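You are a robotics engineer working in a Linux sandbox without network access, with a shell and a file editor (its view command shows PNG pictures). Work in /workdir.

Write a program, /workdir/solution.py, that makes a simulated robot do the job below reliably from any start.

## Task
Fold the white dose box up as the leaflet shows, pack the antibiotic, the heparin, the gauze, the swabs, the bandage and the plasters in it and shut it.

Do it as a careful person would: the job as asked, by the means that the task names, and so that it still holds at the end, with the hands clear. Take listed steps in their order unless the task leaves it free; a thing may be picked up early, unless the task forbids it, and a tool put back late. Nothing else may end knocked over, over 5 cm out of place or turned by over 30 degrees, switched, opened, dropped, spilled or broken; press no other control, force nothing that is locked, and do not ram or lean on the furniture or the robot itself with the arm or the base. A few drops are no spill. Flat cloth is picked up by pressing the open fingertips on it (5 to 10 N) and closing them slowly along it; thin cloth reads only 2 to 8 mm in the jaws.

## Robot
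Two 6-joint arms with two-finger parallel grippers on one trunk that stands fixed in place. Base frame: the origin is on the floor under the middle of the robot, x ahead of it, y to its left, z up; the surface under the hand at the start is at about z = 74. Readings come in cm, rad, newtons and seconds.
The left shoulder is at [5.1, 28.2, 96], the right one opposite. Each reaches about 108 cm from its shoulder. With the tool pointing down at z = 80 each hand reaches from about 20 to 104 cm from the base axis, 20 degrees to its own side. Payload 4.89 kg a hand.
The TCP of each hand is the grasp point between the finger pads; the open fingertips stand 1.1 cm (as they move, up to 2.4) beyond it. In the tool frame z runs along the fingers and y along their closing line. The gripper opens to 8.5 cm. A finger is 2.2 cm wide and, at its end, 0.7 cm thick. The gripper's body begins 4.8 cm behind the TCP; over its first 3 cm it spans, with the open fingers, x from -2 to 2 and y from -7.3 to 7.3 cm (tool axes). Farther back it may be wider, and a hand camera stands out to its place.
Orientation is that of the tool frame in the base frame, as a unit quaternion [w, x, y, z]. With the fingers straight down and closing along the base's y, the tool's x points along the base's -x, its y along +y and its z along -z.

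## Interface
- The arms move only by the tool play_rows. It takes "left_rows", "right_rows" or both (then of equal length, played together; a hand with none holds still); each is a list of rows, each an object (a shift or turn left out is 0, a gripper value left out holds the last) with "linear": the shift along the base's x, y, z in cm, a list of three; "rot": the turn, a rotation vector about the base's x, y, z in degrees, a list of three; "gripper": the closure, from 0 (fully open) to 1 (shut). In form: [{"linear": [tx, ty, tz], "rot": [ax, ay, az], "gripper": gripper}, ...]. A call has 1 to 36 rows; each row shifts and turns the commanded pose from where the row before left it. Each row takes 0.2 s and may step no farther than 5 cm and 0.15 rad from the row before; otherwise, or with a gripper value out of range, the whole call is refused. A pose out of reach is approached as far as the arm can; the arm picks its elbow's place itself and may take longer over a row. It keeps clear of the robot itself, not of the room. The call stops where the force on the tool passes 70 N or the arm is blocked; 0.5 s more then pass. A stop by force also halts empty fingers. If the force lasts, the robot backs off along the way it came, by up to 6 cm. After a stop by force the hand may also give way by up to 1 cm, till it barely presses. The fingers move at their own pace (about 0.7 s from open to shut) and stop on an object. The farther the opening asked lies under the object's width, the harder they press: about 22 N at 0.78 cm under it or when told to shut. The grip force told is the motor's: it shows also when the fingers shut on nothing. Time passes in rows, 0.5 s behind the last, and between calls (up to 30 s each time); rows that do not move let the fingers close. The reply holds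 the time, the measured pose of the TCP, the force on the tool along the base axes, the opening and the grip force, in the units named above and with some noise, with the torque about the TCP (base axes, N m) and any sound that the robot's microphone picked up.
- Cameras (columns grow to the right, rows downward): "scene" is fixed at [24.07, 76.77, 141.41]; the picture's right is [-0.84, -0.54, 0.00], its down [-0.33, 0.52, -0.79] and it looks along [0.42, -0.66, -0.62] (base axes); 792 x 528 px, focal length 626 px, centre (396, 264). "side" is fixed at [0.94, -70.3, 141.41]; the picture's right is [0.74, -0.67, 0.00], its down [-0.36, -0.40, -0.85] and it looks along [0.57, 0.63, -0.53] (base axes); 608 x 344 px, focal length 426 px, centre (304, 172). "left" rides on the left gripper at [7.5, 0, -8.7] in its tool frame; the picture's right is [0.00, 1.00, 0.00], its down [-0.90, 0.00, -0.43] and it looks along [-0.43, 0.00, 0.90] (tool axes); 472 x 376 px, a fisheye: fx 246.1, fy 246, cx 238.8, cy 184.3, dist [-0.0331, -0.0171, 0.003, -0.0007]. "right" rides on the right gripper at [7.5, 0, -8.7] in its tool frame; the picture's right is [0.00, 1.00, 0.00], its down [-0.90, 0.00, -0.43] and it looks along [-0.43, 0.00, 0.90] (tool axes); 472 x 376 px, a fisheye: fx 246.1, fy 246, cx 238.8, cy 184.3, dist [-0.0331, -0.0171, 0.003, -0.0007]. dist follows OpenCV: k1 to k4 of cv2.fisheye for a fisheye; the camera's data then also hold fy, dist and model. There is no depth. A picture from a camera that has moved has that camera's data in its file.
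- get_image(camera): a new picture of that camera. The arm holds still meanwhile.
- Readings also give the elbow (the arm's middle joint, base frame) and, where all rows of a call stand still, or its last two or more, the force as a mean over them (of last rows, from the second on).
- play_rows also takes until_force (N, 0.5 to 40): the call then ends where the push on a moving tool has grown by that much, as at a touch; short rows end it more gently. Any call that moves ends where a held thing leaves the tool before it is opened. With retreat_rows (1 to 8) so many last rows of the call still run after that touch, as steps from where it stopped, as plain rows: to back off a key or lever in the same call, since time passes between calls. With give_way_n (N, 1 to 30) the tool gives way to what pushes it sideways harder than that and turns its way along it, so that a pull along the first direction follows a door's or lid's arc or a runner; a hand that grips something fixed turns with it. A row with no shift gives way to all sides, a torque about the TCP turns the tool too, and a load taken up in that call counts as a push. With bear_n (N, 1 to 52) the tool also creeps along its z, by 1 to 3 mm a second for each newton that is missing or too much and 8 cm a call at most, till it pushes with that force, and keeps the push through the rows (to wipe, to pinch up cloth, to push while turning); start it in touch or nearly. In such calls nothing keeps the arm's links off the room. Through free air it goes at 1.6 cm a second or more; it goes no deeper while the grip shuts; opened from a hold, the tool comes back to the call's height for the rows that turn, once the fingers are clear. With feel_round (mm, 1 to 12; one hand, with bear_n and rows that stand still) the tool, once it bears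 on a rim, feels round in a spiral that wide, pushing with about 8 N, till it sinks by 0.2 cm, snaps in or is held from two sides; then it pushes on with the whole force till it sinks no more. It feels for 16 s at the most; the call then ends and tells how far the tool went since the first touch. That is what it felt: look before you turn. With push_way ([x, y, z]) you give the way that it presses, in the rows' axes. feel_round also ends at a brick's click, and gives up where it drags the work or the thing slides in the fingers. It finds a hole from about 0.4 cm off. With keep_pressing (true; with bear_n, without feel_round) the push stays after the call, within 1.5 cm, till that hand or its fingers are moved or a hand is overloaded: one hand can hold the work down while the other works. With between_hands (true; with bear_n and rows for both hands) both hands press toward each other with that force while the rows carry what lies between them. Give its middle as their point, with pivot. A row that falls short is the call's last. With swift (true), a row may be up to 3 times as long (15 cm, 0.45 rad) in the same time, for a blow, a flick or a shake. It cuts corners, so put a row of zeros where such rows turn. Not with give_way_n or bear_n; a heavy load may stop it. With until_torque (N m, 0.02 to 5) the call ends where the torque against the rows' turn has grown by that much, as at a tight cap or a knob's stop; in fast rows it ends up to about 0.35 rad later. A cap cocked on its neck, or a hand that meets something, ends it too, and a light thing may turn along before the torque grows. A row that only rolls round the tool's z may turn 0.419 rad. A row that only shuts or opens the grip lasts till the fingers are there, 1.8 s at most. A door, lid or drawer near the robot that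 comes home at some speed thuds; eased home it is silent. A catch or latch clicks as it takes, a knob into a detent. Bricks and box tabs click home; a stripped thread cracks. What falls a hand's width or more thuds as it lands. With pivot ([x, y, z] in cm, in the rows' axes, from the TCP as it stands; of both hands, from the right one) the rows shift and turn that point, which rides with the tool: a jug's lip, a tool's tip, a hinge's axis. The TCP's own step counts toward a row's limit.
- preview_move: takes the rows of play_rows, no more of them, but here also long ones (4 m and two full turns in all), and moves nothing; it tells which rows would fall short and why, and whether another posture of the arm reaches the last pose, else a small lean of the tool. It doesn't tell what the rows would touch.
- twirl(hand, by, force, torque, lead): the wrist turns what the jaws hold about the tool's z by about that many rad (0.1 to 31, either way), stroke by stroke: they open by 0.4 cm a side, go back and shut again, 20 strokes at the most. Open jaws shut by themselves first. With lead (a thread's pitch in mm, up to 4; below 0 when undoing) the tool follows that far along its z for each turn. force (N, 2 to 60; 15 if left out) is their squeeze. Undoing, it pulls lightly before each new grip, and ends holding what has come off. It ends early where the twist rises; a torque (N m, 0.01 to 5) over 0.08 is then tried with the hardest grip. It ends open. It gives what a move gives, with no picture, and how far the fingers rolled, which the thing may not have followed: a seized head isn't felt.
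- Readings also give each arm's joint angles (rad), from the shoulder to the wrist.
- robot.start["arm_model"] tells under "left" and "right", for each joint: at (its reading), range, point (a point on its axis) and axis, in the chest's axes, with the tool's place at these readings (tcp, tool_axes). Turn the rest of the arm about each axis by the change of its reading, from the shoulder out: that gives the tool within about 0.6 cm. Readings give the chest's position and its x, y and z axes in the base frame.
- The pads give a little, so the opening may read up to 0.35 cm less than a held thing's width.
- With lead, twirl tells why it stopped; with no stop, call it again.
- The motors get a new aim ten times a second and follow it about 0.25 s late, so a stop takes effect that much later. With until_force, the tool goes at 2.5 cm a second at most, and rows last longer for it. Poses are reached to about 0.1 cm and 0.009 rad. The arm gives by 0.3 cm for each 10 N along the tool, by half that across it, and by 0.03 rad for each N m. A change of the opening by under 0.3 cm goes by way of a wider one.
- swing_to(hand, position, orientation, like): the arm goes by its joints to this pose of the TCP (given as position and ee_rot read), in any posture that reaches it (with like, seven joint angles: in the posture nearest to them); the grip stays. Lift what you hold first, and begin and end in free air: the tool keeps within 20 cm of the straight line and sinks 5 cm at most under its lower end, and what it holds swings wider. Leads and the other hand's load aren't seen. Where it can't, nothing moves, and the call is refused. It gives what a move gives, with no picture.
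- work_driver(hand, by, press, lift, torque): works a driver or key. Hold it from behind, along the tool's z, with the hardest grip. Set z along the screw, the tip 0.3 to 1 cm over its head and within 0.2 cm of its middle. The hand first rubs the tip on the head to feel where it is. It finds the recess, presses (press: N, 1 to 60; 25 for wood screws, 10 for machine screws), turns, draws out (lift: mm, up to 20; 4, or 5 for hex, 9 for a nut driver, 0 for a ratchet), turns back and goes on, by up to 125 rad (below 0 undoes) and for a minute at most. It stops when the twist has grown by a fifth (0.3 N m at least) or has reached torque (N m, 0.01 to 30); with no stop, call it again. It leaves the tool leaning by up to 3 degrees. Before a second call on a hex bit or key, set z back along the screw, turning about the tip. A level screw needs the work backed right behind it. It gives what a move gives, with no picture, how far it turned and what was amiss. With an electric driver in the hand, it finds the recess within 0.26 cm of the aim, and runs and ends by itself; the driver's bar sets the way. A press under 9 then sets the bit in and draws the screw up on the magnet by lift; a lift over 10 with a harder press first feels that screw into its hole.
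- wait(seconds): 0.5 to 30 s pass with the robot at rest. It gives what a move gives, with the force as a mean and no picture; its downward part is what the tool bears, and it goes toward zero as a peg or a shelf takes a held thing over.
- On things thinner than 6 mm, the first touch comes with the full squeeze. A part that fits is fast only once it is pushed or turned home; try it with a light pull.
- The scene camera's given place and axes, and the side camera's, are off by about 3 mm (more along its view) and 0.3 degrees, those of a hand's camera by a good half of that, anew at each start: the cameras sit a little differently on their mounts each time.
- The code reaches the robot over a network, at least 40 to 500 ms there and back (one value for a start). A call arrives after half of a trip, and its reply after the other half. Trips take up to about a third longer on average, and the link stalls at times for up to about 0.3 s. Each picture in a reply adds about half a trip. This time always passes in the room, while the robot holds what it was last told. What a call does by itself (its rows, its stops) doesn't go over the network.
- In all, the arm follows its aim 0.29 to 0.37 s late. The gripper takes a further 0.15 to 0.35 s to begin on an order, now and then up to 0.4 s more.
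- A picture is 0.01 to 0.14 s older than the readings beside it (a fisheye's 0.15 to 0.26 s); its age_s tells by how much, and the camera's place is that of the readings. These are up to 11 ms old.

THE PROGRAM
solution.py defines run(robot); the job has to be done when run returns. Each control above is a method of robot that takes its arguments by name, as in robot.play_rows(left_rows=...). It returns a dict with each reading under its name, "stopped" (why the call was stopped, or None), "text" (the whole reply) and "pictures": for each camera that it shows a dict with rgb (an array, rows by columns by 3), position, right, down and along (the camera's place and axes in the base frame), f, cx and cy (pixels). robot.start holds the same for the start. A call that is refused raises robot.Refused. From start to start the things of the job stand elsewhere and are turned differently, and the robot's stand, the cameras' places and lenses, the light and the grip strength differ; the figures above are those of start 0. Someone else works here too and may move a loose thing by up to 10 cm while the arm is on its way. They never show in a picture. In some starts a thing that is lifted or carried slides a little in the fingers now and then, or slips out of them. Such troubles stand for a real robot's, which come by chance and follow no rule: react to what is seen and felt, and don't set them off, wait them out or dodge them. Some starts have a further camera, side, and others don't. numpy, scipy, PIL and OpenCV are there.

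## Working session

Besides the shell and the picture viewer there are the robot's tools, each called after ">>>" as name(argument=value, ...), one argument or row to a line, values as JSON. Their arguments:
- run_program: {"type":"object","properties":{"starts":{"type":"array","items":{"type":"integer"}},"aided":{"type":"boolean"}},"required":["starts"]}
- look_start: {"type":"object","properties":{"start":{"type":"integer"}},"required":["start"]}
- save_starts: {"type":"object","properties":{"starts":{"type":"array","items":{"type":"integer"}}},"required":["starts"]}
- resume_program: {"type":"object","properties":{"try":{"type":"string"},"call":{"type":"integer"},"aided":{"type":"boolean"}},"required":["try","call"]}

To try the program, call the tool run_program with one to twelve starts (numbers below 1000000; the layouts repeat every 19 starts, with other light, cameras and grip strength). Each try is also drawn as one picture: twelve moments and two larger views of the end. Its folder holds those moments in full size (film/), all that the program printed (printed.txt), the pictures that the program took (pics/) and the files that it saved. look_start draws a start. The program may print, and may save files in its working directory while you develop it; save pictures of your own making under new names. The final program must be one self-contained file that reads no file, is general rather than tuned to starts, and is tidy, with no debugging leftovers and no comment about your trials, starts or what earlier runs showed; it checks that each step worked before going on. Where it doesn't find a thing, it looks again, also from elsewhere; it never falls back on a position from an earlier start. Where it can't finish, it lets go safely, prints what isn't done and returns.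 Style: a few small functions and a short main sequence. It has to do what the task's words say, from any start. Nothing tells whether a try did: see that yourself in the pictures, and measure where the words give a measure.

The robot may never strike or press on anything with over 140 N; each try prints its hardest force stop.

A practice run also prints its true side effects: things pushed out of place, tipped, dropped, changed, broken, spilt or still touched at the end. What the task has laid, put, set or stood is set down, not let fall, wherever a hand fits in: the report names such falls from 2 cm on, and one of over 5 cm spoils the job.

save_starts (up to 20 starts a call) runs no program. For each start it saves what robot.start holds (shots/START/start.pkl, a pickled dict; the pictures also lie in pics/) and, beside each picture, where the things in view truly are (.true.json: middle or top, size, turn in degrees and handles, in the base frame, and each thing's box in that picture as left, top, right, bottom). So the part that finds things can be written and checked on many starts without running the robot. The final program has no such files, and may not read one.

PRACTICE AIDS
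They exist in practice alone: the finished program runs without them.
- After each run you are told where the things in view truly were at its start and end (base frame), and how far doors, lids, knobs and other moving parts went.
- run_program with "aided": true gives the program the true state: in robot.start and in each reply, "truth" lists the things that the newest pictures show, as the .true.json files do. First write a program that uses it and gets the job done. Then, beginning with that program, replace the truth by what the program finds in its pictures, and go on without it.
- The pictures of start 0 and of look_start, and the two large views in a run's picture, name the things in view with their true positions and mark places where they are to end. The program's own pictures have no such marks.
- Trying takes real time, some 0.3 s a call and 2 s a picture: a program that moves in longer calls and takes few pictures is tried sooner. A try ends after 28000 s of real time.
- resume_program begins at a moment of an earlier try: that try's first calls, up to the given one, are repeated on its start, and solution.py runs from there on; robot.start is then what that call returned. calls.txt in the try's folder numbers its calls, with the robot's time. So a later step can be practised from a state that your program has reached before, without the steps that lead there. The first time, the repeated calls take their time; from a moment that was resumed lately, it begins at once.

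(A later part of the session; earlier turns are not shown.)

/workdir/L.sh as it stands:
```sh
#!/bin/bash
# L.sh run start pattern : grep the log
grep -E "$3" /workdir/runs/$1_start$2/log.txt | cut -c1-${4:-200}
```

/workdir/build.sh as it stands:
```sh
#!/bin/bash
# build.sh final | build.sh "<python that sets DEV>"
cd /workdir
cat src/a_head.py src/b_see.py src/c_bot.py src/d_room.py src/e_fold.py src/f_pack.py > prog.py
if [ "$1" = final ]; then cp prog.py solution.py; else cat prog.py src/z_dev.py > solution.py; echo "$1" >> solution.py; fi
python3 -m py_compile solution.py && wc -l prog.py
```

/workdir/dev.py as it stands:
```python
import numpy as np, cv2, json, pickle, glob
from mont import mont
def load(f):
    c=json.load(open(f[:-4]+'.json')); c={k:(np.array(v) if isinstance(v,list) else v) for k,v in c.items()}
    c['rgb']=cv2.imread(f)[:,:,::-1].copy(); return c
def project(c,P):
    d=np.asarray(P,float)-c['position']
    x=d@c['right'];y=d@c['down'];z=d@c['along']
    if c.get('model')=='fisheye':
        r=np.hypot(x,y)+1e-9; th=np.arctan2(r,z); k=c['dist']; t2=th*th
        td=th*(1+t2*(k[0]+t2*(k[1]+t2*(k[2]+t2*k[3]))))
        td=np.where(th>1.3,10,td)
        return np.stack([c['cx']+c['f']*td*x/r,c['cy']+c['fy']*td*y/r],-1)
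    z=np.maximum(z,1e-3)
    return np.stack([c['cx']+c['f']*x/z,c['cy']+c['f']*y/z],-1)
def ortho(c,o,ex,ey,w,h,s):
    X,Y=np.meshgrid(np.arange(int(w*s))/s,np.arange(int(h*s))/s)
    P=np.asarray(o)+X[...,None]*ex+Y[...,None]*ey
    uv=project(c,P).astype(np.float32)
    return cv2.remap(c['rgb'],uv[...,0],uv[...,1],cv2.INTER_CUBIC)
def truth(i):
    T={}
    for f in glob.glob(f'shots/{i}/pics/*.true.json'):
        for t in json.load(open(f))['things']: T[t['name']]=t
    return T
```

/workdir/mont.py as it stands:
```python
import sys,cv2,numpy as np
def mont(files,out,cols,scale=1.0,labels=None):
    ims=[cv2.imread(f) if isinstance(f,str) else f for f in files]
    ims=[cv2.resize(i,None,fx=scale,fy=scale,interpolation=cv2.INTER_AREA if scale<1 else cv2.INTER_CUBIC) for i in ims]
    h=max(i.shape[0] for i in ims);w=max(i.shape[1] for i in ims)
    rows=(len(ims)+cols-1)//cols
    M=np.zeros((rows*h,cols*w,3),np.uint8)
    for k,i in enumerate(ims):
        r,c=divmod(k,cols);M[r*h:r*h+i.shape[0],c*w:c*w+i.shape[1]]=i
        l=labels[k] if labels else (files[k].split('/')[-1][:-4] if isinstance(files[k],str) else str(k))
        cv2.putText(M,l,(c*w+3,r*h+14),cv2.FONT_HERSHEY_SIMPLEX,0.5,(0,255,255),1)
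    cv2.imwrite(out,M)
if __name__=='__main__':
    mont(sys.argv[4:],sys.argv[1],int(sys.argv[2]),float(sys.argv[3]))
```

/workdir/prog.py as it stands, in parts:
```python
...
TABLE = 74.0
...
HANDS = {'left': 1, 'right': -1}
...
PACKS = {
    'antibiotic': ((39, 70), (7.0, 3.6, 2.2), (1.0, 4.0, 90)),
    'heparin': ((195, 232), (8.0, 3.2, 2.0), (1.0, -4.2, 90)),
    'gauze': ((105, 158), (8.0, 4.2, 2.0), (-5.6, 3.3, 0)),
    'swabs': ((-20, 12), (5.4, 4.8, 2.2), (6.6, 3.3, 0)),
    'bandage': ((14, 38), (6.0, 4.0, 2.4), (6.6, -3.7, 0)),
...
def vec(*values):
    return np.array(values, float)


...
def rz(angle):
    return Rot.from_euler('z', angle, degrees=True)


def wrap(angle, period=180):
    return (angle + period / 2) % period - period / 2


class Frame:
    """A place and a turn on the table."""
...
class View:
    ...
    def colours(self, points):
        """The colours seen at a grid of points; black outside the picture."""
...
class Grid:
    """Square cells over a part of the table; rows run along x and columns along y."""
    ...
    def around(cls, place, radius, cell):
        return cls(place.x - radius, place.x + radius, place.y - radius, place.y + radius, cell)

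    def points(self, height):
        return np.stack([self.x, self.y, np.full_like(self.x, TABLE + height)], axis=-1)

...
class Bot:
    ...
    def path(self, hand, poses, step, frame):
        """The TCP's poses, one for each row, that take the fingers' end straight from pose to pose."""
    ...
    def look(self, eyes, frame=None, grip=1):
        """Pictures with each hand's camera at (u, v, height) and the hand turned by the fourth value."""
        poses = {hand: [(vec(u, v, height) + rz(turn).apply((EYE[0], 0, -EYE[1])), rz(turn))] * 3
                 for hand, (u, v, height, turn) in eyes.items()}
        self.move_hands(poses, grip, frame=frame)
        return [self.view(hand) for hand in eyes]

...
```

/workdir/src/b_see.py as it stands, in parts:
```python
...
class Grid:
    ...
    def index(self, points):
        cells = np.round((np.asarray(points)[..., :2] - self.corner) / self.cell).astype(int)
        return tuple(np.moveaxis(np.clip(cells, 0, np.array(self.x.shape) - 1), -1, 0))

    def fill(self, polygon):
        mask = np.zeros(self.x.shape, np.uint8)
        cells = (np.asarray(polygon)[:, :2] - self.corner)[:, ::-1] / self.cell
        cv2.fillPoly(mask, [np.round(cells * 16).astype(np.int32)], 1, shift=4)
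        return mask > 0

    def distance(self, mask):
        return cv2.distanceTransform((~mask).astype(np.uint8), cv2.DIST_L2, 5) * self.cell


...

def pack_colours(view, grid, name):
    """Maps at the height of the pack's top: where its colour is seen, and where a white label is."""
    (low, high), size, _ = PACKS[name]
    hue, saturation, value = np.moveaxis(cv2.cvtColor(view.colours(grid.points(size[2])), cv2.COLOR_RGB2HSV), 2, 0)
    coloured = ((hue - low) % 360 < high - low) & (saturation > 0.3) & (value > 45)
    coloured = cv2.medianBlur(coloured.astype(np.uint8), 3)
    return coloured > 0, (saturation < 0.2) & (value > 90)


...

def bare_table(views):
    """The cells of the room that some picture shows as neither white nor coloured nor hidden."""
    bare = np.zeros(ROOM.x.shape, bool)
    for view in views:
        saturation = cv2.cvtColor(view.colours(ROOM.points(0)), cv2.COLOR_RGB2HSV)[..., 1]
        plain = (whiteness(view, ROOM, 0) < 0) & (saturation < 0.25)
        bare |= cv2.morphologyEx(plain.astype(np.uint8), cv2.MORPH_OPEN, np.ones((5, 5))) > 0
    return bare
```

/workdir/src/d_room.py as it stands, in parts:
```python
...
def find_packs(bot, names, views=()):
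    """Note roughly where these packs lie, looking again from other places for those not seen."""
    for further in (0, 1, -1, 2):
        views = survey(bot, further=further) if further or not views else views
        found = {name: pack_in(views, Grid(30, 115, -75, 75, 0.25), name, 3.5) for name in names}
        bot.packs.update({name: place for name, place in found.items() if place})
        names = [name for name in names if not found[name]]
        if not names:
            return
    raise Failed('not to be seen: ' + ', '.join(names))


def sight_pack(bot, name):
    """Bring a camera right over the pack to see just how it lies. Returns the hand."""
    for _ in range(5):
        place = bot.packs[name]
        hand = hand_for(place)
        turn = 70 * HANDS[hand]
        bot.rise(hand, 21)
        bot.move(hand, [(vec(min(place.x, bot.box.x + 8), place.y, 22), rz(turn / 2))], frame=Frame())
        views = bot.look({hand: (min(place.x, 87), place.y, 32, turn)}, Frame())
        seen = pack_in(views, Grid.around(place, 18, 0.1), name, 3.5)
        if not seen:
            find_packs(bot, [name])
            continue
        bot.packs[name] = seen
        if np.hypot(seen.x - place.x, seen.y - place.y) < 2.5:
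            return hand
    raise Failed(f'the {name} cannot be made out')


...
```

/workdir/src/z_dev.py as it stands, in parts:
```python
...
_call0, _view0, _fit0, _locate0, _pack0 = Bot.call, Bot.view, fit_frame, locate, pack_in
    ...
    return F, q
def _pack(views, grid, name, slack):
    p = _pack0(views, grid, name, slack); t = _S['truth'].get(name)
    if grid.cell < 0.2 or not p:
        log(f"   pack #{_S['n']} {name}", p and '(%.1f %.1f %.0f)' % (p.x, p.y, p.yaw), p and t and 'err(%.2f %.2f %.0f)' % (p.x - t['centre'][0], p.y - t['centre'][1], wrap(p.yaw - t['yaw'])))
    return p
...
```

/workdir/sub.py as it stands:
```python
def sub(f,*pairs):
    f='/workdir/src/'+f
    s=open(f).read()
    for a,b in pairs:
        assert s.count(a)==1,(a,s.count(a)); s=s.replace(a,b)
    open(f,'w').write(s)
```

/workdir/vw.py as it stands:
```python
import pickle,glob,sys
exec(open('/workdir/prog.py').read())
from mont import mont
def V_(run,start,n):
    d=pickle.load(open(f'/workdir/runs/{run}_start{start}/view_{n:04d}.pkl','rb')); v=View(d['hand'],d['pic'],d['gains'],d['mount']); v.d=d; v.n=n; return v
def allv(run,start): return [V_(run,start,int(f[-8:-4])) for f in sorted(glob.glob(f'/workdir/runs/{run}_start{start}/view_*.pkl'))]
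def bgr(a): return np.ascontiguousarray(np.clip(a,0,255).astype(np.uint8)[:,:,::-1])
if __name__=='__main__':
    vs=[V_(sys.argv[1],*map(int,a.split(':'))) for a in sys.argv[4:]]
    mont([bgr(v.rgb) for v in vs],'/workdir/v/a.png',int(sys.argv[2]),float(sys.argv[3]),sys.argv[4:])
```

```bash
cd /workdir && ./L.sh 043 5 "pack #" 120 | head -20; ./L.sh 043 16 "^#9[6-9] " 190; python3 - <<'E'
from vw import *
from dev import truth
ims=[];lab=[]
T=truth(5)['plasters']; print(T['centre'],T['yaw'])
for v in allv('043',5):
    if v.hand!='right' or v.n>34: continue
    F=Frame(*T['centre'][:2],T['yaw']); g=Grid.around(F,9,0.1)
    c=v.colours(g.points(1.8))
    if c.mean()>40: ims.append(bgr(c)); lab.append(f'{v.n} {v.eye.round()}')
mont(ims,'v/a.png',6,1,lab)
E
```

```text
   pack #21 plasters None None
   pack #27 plasters None None
   pack #36 antibiotic (49.4 26.1 61) err(0.05 0.00 -0)
   pack #47 bandage (55.3 -38.3 8) err(0.05 -0.01 0)
   pack #59 gauze (87.5 14.0 -25) err(0.06 -0.04 0)
   pack #71 plasters None None
   pack #77 plasters None None
   pack #86 gauze (86.8 16.7 -27) err(0.09 -0.04 -1)
   pack #90 gauze (86.8 16.7 -27) err(0.14 0.01 -1)
   pack #101 plasters None None
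   pack #107 plasters None None
   pack #116 gauze (86.7 17.8 -26) err(0.09 -0.07 -0)
   pack #120 gauze (86.7 17.9 -27) err(0.13 -0.04 -1)
   pack #147 plasters None None
   pack #153 plasters None None
   pack #171 plasters None None
   pack #177 plasters None None
   pack #195 plasters None None
   pack #201 plasters None None
#96 154.9 crease:744 l(-8.95 0.57 3.08) F(-6.1 2.7 5.7) o0.00 | err(-0.30 -0.10 0.2) rs138 rfe-6 ls83 rbe-6 lbe-5 
#97 160.6 crease:745.wait l(-8.85 0.58 3.03) F(-5.2 2.8 5.7) o0.00 r(0.17 -0.96 0.39) F(-0.8 -1.1 50.2) o0.03 | err(-0.30 -0.10 0.2) rs139 rfe-9 ls83 rbe-9 lbe-5 
#98 162.7 crease:747 l(-14.46 0.85 9.41) F(-0.5 -0.2 0.6) o0.00 | err(-0.30 -0.10 0.2) rs81 ls83 lbe-5 
#99 163.8 fold_front_ears:781.rise r(0.19 -0.95 0.46) F(1.7 2.3 6.8) o0.03 | err(-0.30 -0.10 0.2) rs81 ls83 lbe-5 
[75.6, -52.1, 74.9] -142.0
```

View /workdir/v/a.png

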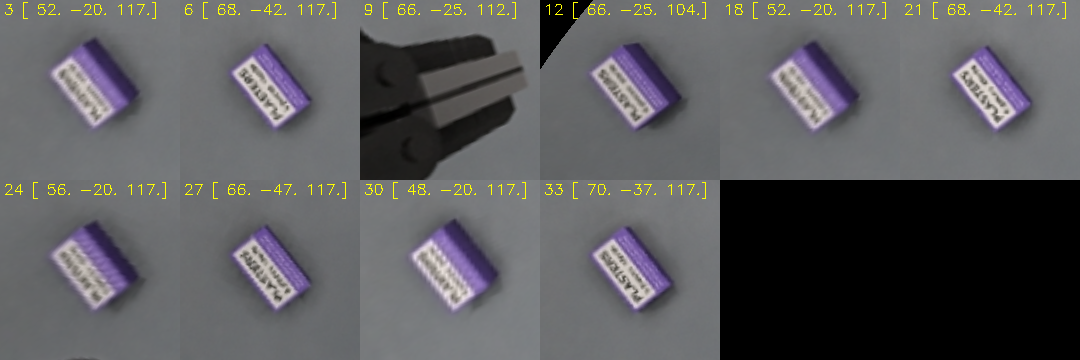

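```bash
cd /workdir && cat sub.py && python3 - <<'E'
from sub import sub
import re
s=open('src/b_see.py').read()
a=s.index('def pack_colours'); b=s.index('def bare_table')
s=s[:a]+'''def pack_patches(view, grid, name):
    """Patches that may be the pack's top: by its colour alone, and with the label or glare that breaks it up."""
    (low, high), size, _ = PACKS[name]
    hue, saturation, value = np.moveaxis(cv2.cvtColor(view.colours(grid.points(size[2])), cv2.COLOR_RGB2HSV), 2, 0)
    tinted = ((hue - low) % 360 < high - low) & (value > 45)
    vivid, faint = (cv2.medianBlur((tinted & (saturation > least)).astype(np.uint8), 3) > 0 for least in (0.3, 0.14))
    table = cv2.morphologyEx(value, cv2.MORPH_OPEN, np.ones((int(7 / grid.cell),) * 2))
    table = np.maximum(table, cv2.medianBlur(np.clip(value, 0, 255).astype(np.uint8), int(7 / grid.cell) * 2 + 1))
    pale = (value > 1.22 * table) & (saturation < 0.3)
    for mask, gap in ((vivid, 1.5), (vivid | pale | (faint & (value > table)), 0.3)):
        count, patches = cv2.connectedComponents((grid.distance(mask) < gap).astype(np.uint8))
        for patch in (mask & (patches == index) for index in np.unique(patches[faint & mask])):
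            if 3 < patch.sum() * grid.cell ** 2 < 75 and (patch & faint).sum() > 0.1 * patch.sum():
                points = np.c_[grid.x[patch], grid.y[patch]].astype(np.float32)
                yield points, ((saturation < 0.2) & (value > 90))[grid.fill(cv2.convexHull(points)[:, 0])].mean() > 0.08


def pack_in(views, grid, name, slack):
    """The frame (U along the long side) of the patch of the pack's colour that is most like its size."""
    size, best = vec(*PACKS[name][1][:2]), (slack, None)
    for view in views:
        for points, labelled in pack_patches(view, grid, name):
            centre, sides, yaw = cv2.minAreaRect(points)
            if sides[0] < sides[1]:
                sides, yaw = sides[::-1], yaw + 90
            misfit = np.abs(sides - size).max() + (0 if labelled else slack / 2)
            if misfit < best[0]:
                best = (misfit, Frame(*centre, wrap(yaw)))
    return best[1]


'''+s[b:]
open('src/b_see.py','w').write(s)
E
./build.sh "DEV={'truth':1}"; cat > t5.py <<'E'
# pack detection per single view, for views of given runs
from vw import *
from dev import truth
import time
G=Grid(30,115,-75,75,0.25)
def test(run,s,lim=40):
    T=truth(s%19); out={k:'' for k in PACKS}
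    vs=[v for v in allv(run,s) if 'survey' in v.d['caller']]
    first=[v for v in vs if v.n<lim]
    for v in first:
        for k in PACKS:
            t=T[k]['centre']
            p=pack_in([v],G,k,3.5)
            own=(t[1]>0)==(v.hand=='left')
            if p is None: out[k]+=' -' if own else ''
            else:
                e=np.hypot(p.x-t[0],p.y-t[1]); out[k]+=(' %.1f'%e if own else '') if e<3 else ' X(%d:%.0f,%.0f)'%(v.n,p.x,p.y)
    print(s,' | '.join(k[:3]+o for k,o in out.items()))
if __name__=='__main__':
    t=time.time()
    for s in (0,5,6,9,14,16): test('043',s,34)
    print(time.time()-t)
E
python3 t5.py
```

```text
def sub(f,*pairs):
    f='/workdir/src/'+f
    s=open(f).read()
    for a,b in pairs:
        assert s.count(a)==1,(a,s.count(a)); s=s.replace(a,b)
    open(f,'w').write(s)
1069 prog.py
0 ant 0.4 0.2 0.3 0.3 | hep 1.6 0.2 1.8 0.3 | gau 0.3 0.1 0.3 0.1 | swa 0.5 0.4 0.5 0.2 | ban 0.2 X(5:95,-5) 0.7 X(18:99,16) X(20:97,9) 0.3 | pla 0.2 0.1 0.2 0.1
5 ant 0.3 - 0.2 - 0.3 - 0.2 0.5 | hep 0.5 0.1 0.6 0.0 0.5 0.0 1.5 0.1 | gau - 0.3 X(6:86,11) - 0.5 X(21:86,11) 0.5 0.5 2.6 0.5 | swa 0.5 0.1 0.4 0.2 0.5 0.2 0.4 - | ban X(2:90,-3) 0.4 1.1 X(17:90,-17) 0.2 X(20:88,-5) X(21:87,-30) X(23:88,-2) X(24:90,-15) 1.2 X(30:91,-29) X(33:89,-13) | pla 0.7 0.4 0.5 0.2 0.5 0.2 0.6 0.2
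6 ant 1.1 0.4 0.8 0.4 | hep 2.2 1.7 1.8 1.3 | gau 0.8 0.2 0.5 0.2 | swa 0.4 0.3 0.2 0.3 | ban X(3:100,21) X(5:97,15) 0.6 X(18:100,21) X(20:96,-0) 0.6 | pla X(2:63,-39) 0.6 0.1 X(17:63,-39) 0.4 0.1
9 ant 0.8 0.2 0.8 0.1 | hep 1.4 0.3 1.3 0.3 | gau - 1.6 X(6:100,30) - X(18:99,33) 1.6 X(21:101,30) | swa 0.5 0.4 0.2 0.3 | ban 0.5 X(5:102,-6) 0.2 0.3 X(20:104,-8) 0.0 | pla 0.8 0.4 0.5 0.1
14 ant 0.5 - 0.3 - 0.3 - 0.2 0.8 | hep 0.8 0.3 0.4 0.1 0.3 X(25:68,22) 0.3 0.4 0.1 | gau 0.8 X(4:53,31) - 0.4 X(19:53,31) - - - 0.4 X(33:52,31) | swa 0.2 - 0.8 - 0.7 0.2 X(30:55,-53) 2.4 | ban 0.3 X(6:113,-12) - X(18:83,-19) 0.6 X(21:112,-13) - 0.7 X(27:88,10) - 0.6 | pla 0.1 0.3 1.8 0.1 1.8 0.1 1.8 X(33:71,-43)
16 ant 0.4 0.7 0.2 1.0 | hep 1.7 0.4 1.3 0.1 | gau 1.1 0.6 0.6 0.3 | swa 0.5 0.3 1.4 0.2 | ban 1.5 X(5:96,-12) 0.0 1.3 X(20:96,-12) 0.1 | pla 1.8 - 1.9 -
6.992220401763916
```

```bash
cd /workdir && cat > t6.py <<'E'
from vw import *
def crops(run,items,cols=8,r=9):
    ims=[];lab=[]
    for s,n,x,y in items:
        v=V_(run,s,n); g=Grid.around(Frame(x,y),r,r/70); ims.append(bgr(v.colours(g.points(2)))[::-1,::-1].copy()); lab.append(f'{s}:{n}')
    mont(ims,'v/a.png',cols,1,lab)
if __name__=='__main__': crops(sys.argv[1],eval(sys.argv[2]))
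E
python3 - <<'E'
import sys; sys.path.insert(0,'/workdir')
from t6 import *
from dev import truth
c=lambda s,k:truth(s)[k]['centre'][:2]
print(c(14,'gauze'),c(5,'gauze'),c(9,'gauze'),c(14,'heparin'),c(6,'plasters'),c(16,'plasters'),c(14,'swabs'),c(14,'plasters'))
crops('043',[(0,5,95,-5),(5,2,90,-3),(5,21,87,-30),(14,6,113,-12),(14,4,53,31),(14,25,68,22),(6,2,63,-39),(14,33,71,-43),(5,6,86,11),(9,6,100,30),(14,30,55,-53),(16,6,*c(16,'plasters')),(5,5,*c(5,'antibiotic')),(14,7,*c(14,'swabs')),(14,7,*c(14,'antibiotic')),(14,18,83,-19)])
E
```

```text
[49.4, 33.4] [87.4, 14.0] [101.8, 35.0] [70.8, 27.6] [64.2, -43.0] [58.0, -57.0] [55.2, -56.1] [71.0, -46.5]
```

View /workdir/v/a.png

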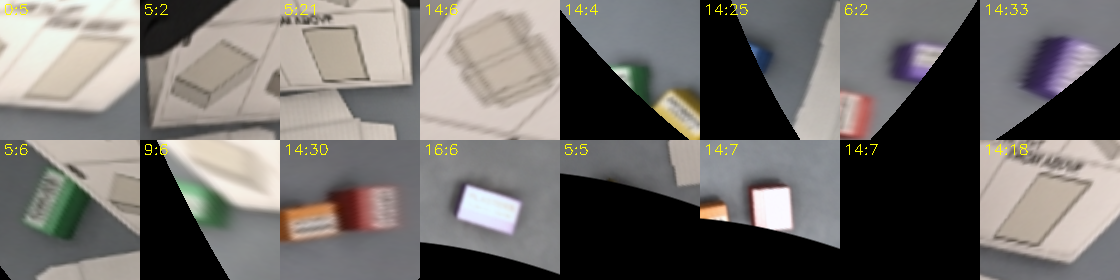

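```bash
cd /workdir && python3 - <<'E'
from sub import sub
s=open('src/b_see.py').read()
a=s.index('def pack_patches'); b=s.index('def bare_table')
s=s[:a]+'''def pack_patches(view, grid, name):
    """Patches that may be the pack's top, each with how much speaks against it.

    The top is coloured and bears a white label; glare may wash all of it white.
    """
    (low, high), size, _ = PACKS[name]
    hue, saturation, value = np.moveaxis(cv2.cvtColor(view.colours(grid.points(size[2])), cv2.COLOR_RGB2HSV), 2, 0)
    coloured = ((hue - low) % 360 < high - low) & (saturation > 0.3) & (value > 45)
    coloured = cv2.medianBlur(coloured.astype(np.uint8), 3) > 0
    around = cv2.medianBlur(np.clip(value, 0, 255).astype(np.uint8), int(7 / grid.cell) * 2 + 1)
    pale = (value > 1.22 * around) & (saturation < 0.32) & (around > 45)
    for mask, gap in ((coloured, 1.5), (coloured | pale, 0.3)):
        _, patches = cv2.connectedComponents((grid.distance(mask) < gap).astype(np.uint8))
        for index in np.flatnonzero(np.abs(np.bincount(patches[mask]) * grid.cell ** 2 - 39) < 36):
            patch = mask & (patches == index)
            points = np.c_[grid.x[patch], grid.y[patch]].astype(np.float32)
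            labelled = (saturation[grid.fill(cv2.convexHull(points)[:, 0])] < 0.2).mean() > 0.08
            yield points, 2.8 if coloured[patch].mean() < 0.1 else 0 if labelled else 1.5


def pack_in(views, grid, name):
    """The frame (U along the long side) of the patch that is most like the pack."""
    size, best = vec(*PACKS[name][1][:2]), (3.5, None)
    for view in views:
        for points, doubt in pack_patches(view, grid, name):
            centre, sides, yaw = cv2.minAreaRect(points)
            if sides[0] < sides[1]:
                sides, yaw = sides[::-1], yaw + 90
            misfit = np.abs(sides - size).max() + doubt
            if misfit < best[0]:
                best = (misfit, Frame(*centre, wrap(yaw)))
    return best[1]


'''+s[b:]
open('src/b_see.py','w').write(s)
for f in ('d_room.py','f_pack.py'):
    s=open('src/'+f).read().replace(', name, 3.5)',', name)'); open('src/'+f,'w').write(s)
sub('z_dev.py',('def _pack(views, grid, name, slack)','def _pack(views, grid, name)'),('_pack0(views, grid, name, slack)','_pack0(views, grid, name)'))
E
sed -i 's/pack_in(\[v\],G,k,3.5)/pack_in([v],G,k)/' t5.py; ./build.sh "DEV={'truth':1}"; python3 t5.py
python3 - <<'E'
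from vw import *
for s in (0,5,6,9,14,16):
    o=[]
    for v in allv('043',s):
        if 'sight_pack' in v.d['caller'] and 'survey' not in v.d['caller']:
            for k,t in v.d['truth'].items():
                if k in PACKS and np.hypot(*(v.eye[:2]-t['centre'][:2]))<12:
                    p=pack_in([v],Grid.around(Frame(*v.d['packs'][k]),18,0.1),k)
                    o.append(f"{v.n}{k[:3]}"+('None' if not p else '(%.2f %.2f %.0f)'%(p.x-t['centre'][0],p.y-t['centre'][1],wrap(p.yaw-t['yaw']))))
    print(s,*o)
E
```

```text
1072 prog.py
0 ant 0.4 X(3:76,24) 0.2 X(6:110,-68) 0.3 X(18:76,25) 0.3 X(21:110,-68) | hep 1.6 0.3 1.8 0.4 | gau 0.4 0.0 0.4 0.1 | swa 0.5 0.4 0.5 0.2 | ban 0.2 X(5:102,42) 0.7 0.2 0.3 | pla X(2:75,25) 0.3 0.1 X(17:75,25) 0.3 0.1
5 ant 0.3 - X(6:87,14) 0.2 - X(21:87,14) 0.3 X(24:76,-52) - X(27:76,-53) 0.2 0.5 X(33:87,14) | hep 0.7 0.1 X(6:87,14) 0.6 0.0 X(21:87,14) 0.6 X(24:88,14) 0.0 X(27:59,-32) 1.5 0.1 | gau - 0.3 X(6:86,11) - 0.5 X(21:86,11) 0.6 0.5 X(27:89,-36) 2.6 0.5 | swa 0.5 0.0 0.4 0.2 0.5 0.2 0.4 - | ban X(2:57,-35) 0.3 1.1 X(17:57,-34) 0.3 1.3 X(23:84,60) 0.3 X(26:113,-3) 1.2 0.3 1.6 | pla X(2:113,-64) 0.8 0.4 0.5 0.2 0.6 0.3 0.6 0.3
6 ant 1.1 X(3:65,-43) 0.4 X(6:64,-43) 0.8 X(18:54,25) 0.4 X(21:64,-43) | hep 2.2 X(3:54,25) 0.7 1.8 0.5 | gau 0.8 0.2 0.5 0.2 X(21:64,-43) | swa 0.4 0.3 0.2 0.3 | ban 1.2 0.6 1.1 0.6 | pla X(2:63,-39) 0.8 0.1 X(17:63,-39) 0.5 0.1
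9 ant 0.8 X(3:75,-22) 0.2 X(6:80,-35) 0.8 X(18:80,-35) 0.1 X(21:80,-35) | hep 1.4 0.3 1.3 0.3 | gau - 1.6 X(6:100,30) - X(18:99,33) 1.6 X(21:101,30) | swa 0.5 0.4 0.2 0.3 | ban 0.5 0.2 0.4 0.1 | pla 0.8 0.5 0.5 0.2
14 ant 0.4 - X(7:108,-66) 0.3 - 0.3 X(25:71,-47) - 0.2 0.8 | hep 0.8 0.3 0.4 0.1 0.3 X(25:44,-35) 0.3 0.4 0.1 | gau 0.8 - 0.4 - 0.2 X(27:74,16) 0.4 X(33:52,31) | swa 0.5 - 1.0 - 1.0 0.3 X(30:55,-53) 2.4 | ban 0.3 X(7:109,-65) 0.7 - 0.7 1.7 X(30:55,-57) 0.6 | pla 0.2 0.3 0.5 0.2 X(24:49,33) 0.5 0.2 0.5 X(33:71,-43)
16 ant 0.4 0.7 0.2 1.0 | hep 1.7 0.4 1.3 0.1 | gau 1.2 0.7 X(6:105,-31) 0.7 0.4 X(21:105,-31) | swa 0.7 0.3 1.4 0.2 | ban X(2:114,-65) 0.5 0.0 1.3 0.1 | pla 0.5 0.2 0.6 0.0
8.941237211227417
0 24ant(-0.03 0.05 0) 24gau(-0.35 0.31 3) 31ban(0.04 -0.05 1) 50ant(-0.10 0.05 0) 58hep(-0.00 0.06 -0) 72gau(-0.05 0.08 -0) 80ant(-0.05 0.04 0) 80gau(0.81 1.64 1)
5 36ant(0.05 0.00 -0) 47ban(0.05 -0.01 0) 59gau(0.06 -0.04 0) 86gau(0.09 -0.04 -1) 90gau(0.14 0.01 -1) 116gau(0.09 -0.07 -0) 120gau(0.13 -0.04 -1)
6 24swa(0.02 -0.01 -0)
9 24swa(-0.08 0.01 -1) 36swa(0.09 0.18 0) 36pla(0.00 -0.06 -0) 40swa(0.09 0.14 0) 40pla(0.02 -0.10 -0) 98gau(-0.17 0.12 0) 112gau(-0.20 0.04 1) 126gau(-0.15 0.09 -1)
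14
16 24ant(0.10 -0.04 0) 32ant(0.09 -0.07 -0) 36ant(0.08 -0.03 -0)
```

```bash
cd /workdir && python3 - <<'E'
from sub import sub
s=open('src/b_see.py').read()
a=s.index('def pack_patches'); b=s.index('def bare_table')
s=s[:a]+'''def pack_patches(view, grid, name):
    """The cells of each patch in the pack's colour, without and with the label and glare that break it up."""
    (low, high), size, _ = PACKS[name]
    hue, saturation, value = np.moveaxis(cv2.cvtColor(view.colours(grid.points(size[2])), cv2.COLOR_RGB2HSV), 2, 0)
    coloured = ((hue - low) % 360 < high - low) & (saturation > 0.3) & (value > 45)
    coloured = cv2.medianBlur(coloured.astype(np.uint8), 3) > 0
    around = cv2.medianBlur(np.clip(value, 0, 255).astype(np.uint8), int(7 / grid.cell) * 2 + 1)
    pale = (value > 1.22 * around) & (saturation < 0.32) & (around > 45)
    for mask, gap in ((coloured, 1.5), (coloured | pale, 0.3)):
        _, patches = cv2.connectedComponents((grid.distance(mask) < gap).astype(np.uint8))
        for patch in (mask & (patches == index) for index in np.unique(patches[coloured])):
            if 3 < patch.sum() * grid.cell ** 2 < 75 and coloured[patch].mean() > 0.1:
                yield np.c_[grid.x[patch], grid.y[patch]].astype(np.float32)


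def pack_in(views, grid, name, slack):
    """The frame (U along the long side) of the patch nearest to the pack's size, if within the slack."""
    *size, height = PACKS[name][1]
    best = (slack, None)
    for view in views:
        for points in pack_patches(view, grid, name):
            centre, sides, yaw = cv2.minAreaRect(points)
            flank = vec(*(view.eye[:2] - centre), 0) * height / (view.eye[2] - TABLE)
            sides = sides - np.abs(rz(-yaw).apply(flank)[:2])
            misfit = np.abs(np.sort(sides)[::-1] - size).max() + np.linalg.norm(flank) / 3
            if misfit < best[0]:
                best = (misfit, Frame(*(centre - flank[:2] / 2), wrap(yaw + 90 * (sides[0] < sides[1]))))
    return best[1]


'''+s[b:]
open('src/b_see.py','w').write(s)
sub('z_dev.py',('def _pack(views, grid, name)','def _pack(views, grid, name, slack)'),('_pack0(views, grid, name)','_pack0(views, grid, name, slack)'))
sub('f_pack.py',('0.1), name)','0.1), name, 3.5)'))
sub('d_room.py',('0.25), name)','0.25), name, 3.5)'),
('''        views = bot.look({hand: (min(place.x, 87), place.y, 32, turn)}, Frame())
        seen = pack_in(views, Grid.around(place, 18, 0.1), name)
''','''        views = []
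        for back, inward, slack in ((0, 0, 0.8), (13, 0, 0.8), (6, 13, 3.5)):
            views += bot.look({hand: (min(place.x - back, 87), place.y - inward * HANDS[hand], 32, turn)}, Frame())
            seen = pack_in(views, Grid.around(place, 18, 0.1), name, slack)
            if seen:
                break
'''))
E
sed -i 's/pack_in(\[v\],G,k)/pack_in([v],G,k,3.5)/' t5.py; ./build.sh "DEV={'truth':1}"; python3 t5.py
cat > t7.py <<'E'
from vw import *
for s in map(int,sys.argv[2:]):
    o=[]
    for v in allv(sys.argv[1],s):
        if 'sight_pack' in v.d['caller'] and 'survey' not in v.d['caller']:
            for k,t in v.d['truth'].items():
                if k in PACKS and np.hypot(*(v.eye[:2]-t['centre'][:2]))<20:
                    p=pack_in([v],Grid.around(Frame(*v.d['packs'][k]),18,0.1),k,0.8)
                    o.append(f"{v.n}{k[:3]}@{np.hypot(*(v.eye[:2]-t['centre'][:2])):.0f}"+('None' if not p else '(%.2f %.2f %.0f)'%(p.x-t['centre'][0],p.y-t['centre'][1],wrap(p.yaw-t['yaw']))))
    print(s,*o)
E
python3 t7.py 043 0 5 6 9 16
```

```text
1072 prog.py
0 ant 0.2 0.2 0.3 0.0 | hep 0.3 0.2 0.3 0.0 | gau 0.2 0.1 0.3 0.2 | swa 0.2 0.2 0.3 0.1 | ban 0.3 0.3 0.2 0.1 | pla 0.3 - 0.3 -
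5 ant 0.1 - 0.1 - 0.1 - 0.1 0.2 | hep 0.2 0.2 0.2 0.1 0.2 0.2 0.2 0.1 | gau 2.6 0.5 1.4 0.3 0.2 0.4 1.8 0.3 | swa 0.5 0.4 0.5 0.3 0.3 0.1 0.5 - | ban 0.3 0.7 0.3 1.0 0.2 0.9 0.3 1.2 | pla 0.4 0.3 0.4 0.1 0.3 0.1 0.3 0.1
6 ant 0.3 0.3 0.1 0.1 | hep 0.4 0.3 0.0 0.1 | gau 0.3 0.2 0.3 0.2 | swa 0.1 0.2 0.1 0.1 | ban 0.2 0.1 0.1 0.1 | pla 0.2 0.0 0.1 0.1
9 ant 0.2 0.2 0.2 0.2 | hep 0.0 0.1 0.1 0.1 | gau - - - 1.5 | swa 0.3 0.3 0.1 0.2 | ban 0.2 0.3 0.2 0.1 | pla 0.2 0.3 0.2 0.2
14 ant 0.3 - 0.1 - 0.0 - 0.1 0.3 | hep 0.4 0.5 0.1 0.2 0.1 0.2 0.1 0.2 | gau 0.5 - 0.1 - - - 0.1 X(33:52,31) | swa 0.5 - 0.1 - 0.1 0.1 - | ban 0.6 1.6 0.3 1.6 0.2 1.4 0.3 | pla 0.5 0.4 0.2 0.2 0.2 0.3 0.2
16 ant 0.4 0.1 0.2 0.3 | hep 0.5 0.5 0.3 0.2 | gau 0.4 0.6 0.2 0.2 | swa 0.3 0.2 0.2 0.1 | ban 0.2 0.1 0.1 0.0 | pla 0.3 - 0.2 -
6.6124656200408936
0 24ant@0(-0.04 0.05 0) 24gau@9(0.02 0.13 1) 31ban@0(0.04 -0.06 1) 31pla@18None 50ant@1(-0.09 0.07 0) 50gau@14None 58hep@2(0.06 0.06 -0) 72ant@12(-0.08 0.20 0) 72gau@2(0.00 0.08 -0) 80ant@1(-0.08 0.05 0) 80gau@12None
5 36ant@0(0.05 -0.00 -0) 47swa@16(0.05 -0.31 -1) 47ban@0(0.05 0.00 0) 59gau@2(0.11 0.02 0) 86gau@3(0.13 0.03 -1) 90gau@0(0.13 0.01 -1) 116gau@3(0.14 0.00 -0) 120gau@0(0.13 -0.04 -1)
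6 24swa@0(0.02 -0.02 -0) 24pla@14(0.00 -0.16 -0)
9 24swa@0(-0.09 0.02 -1) 24ban@15(-0.10 -0.18 -0) 24pla@18(0.10 -0.08 -0) 36swa@11(-0.15 -0.11 0) 36ban@19(-0.16 0.01 -0) 36pla@3(0.03 -0.13 -0) 40swa@10(-0.19 -0.07 0) 40ban@20(-0.18 0.07 -0) 40pla@0(0.02 -0.10 -0) 51hep@15(-0.07 0.14 -0) 51gau@15(0.14 0.15 -0) 55hep@13(-0.07 0.10 -0) 55gau@15(0.17 0.09 -0) 70hep@15(-0.07 0.16 -0) 70gau@14(0.16 0.14 -0) 84hep@14(-0.06 0.15 -0) 84gau@12(0.10 0.17 -0) 98hep@14(-0.03 0.19 -0) 98gau@11(0.16 0.18 0) 112hep@14(-0.08 0.14 -0) 112gau@10(0.09 0.11 1) 126hep@14(-0.09 0.15 -1) 126gau@8(0.08 0.15 -1)
16 24ant@0(0.11 -0.04 0) 32ant@5(0.05 0.08 -0) 36ant@0(0.08 -0.03 -0)
```

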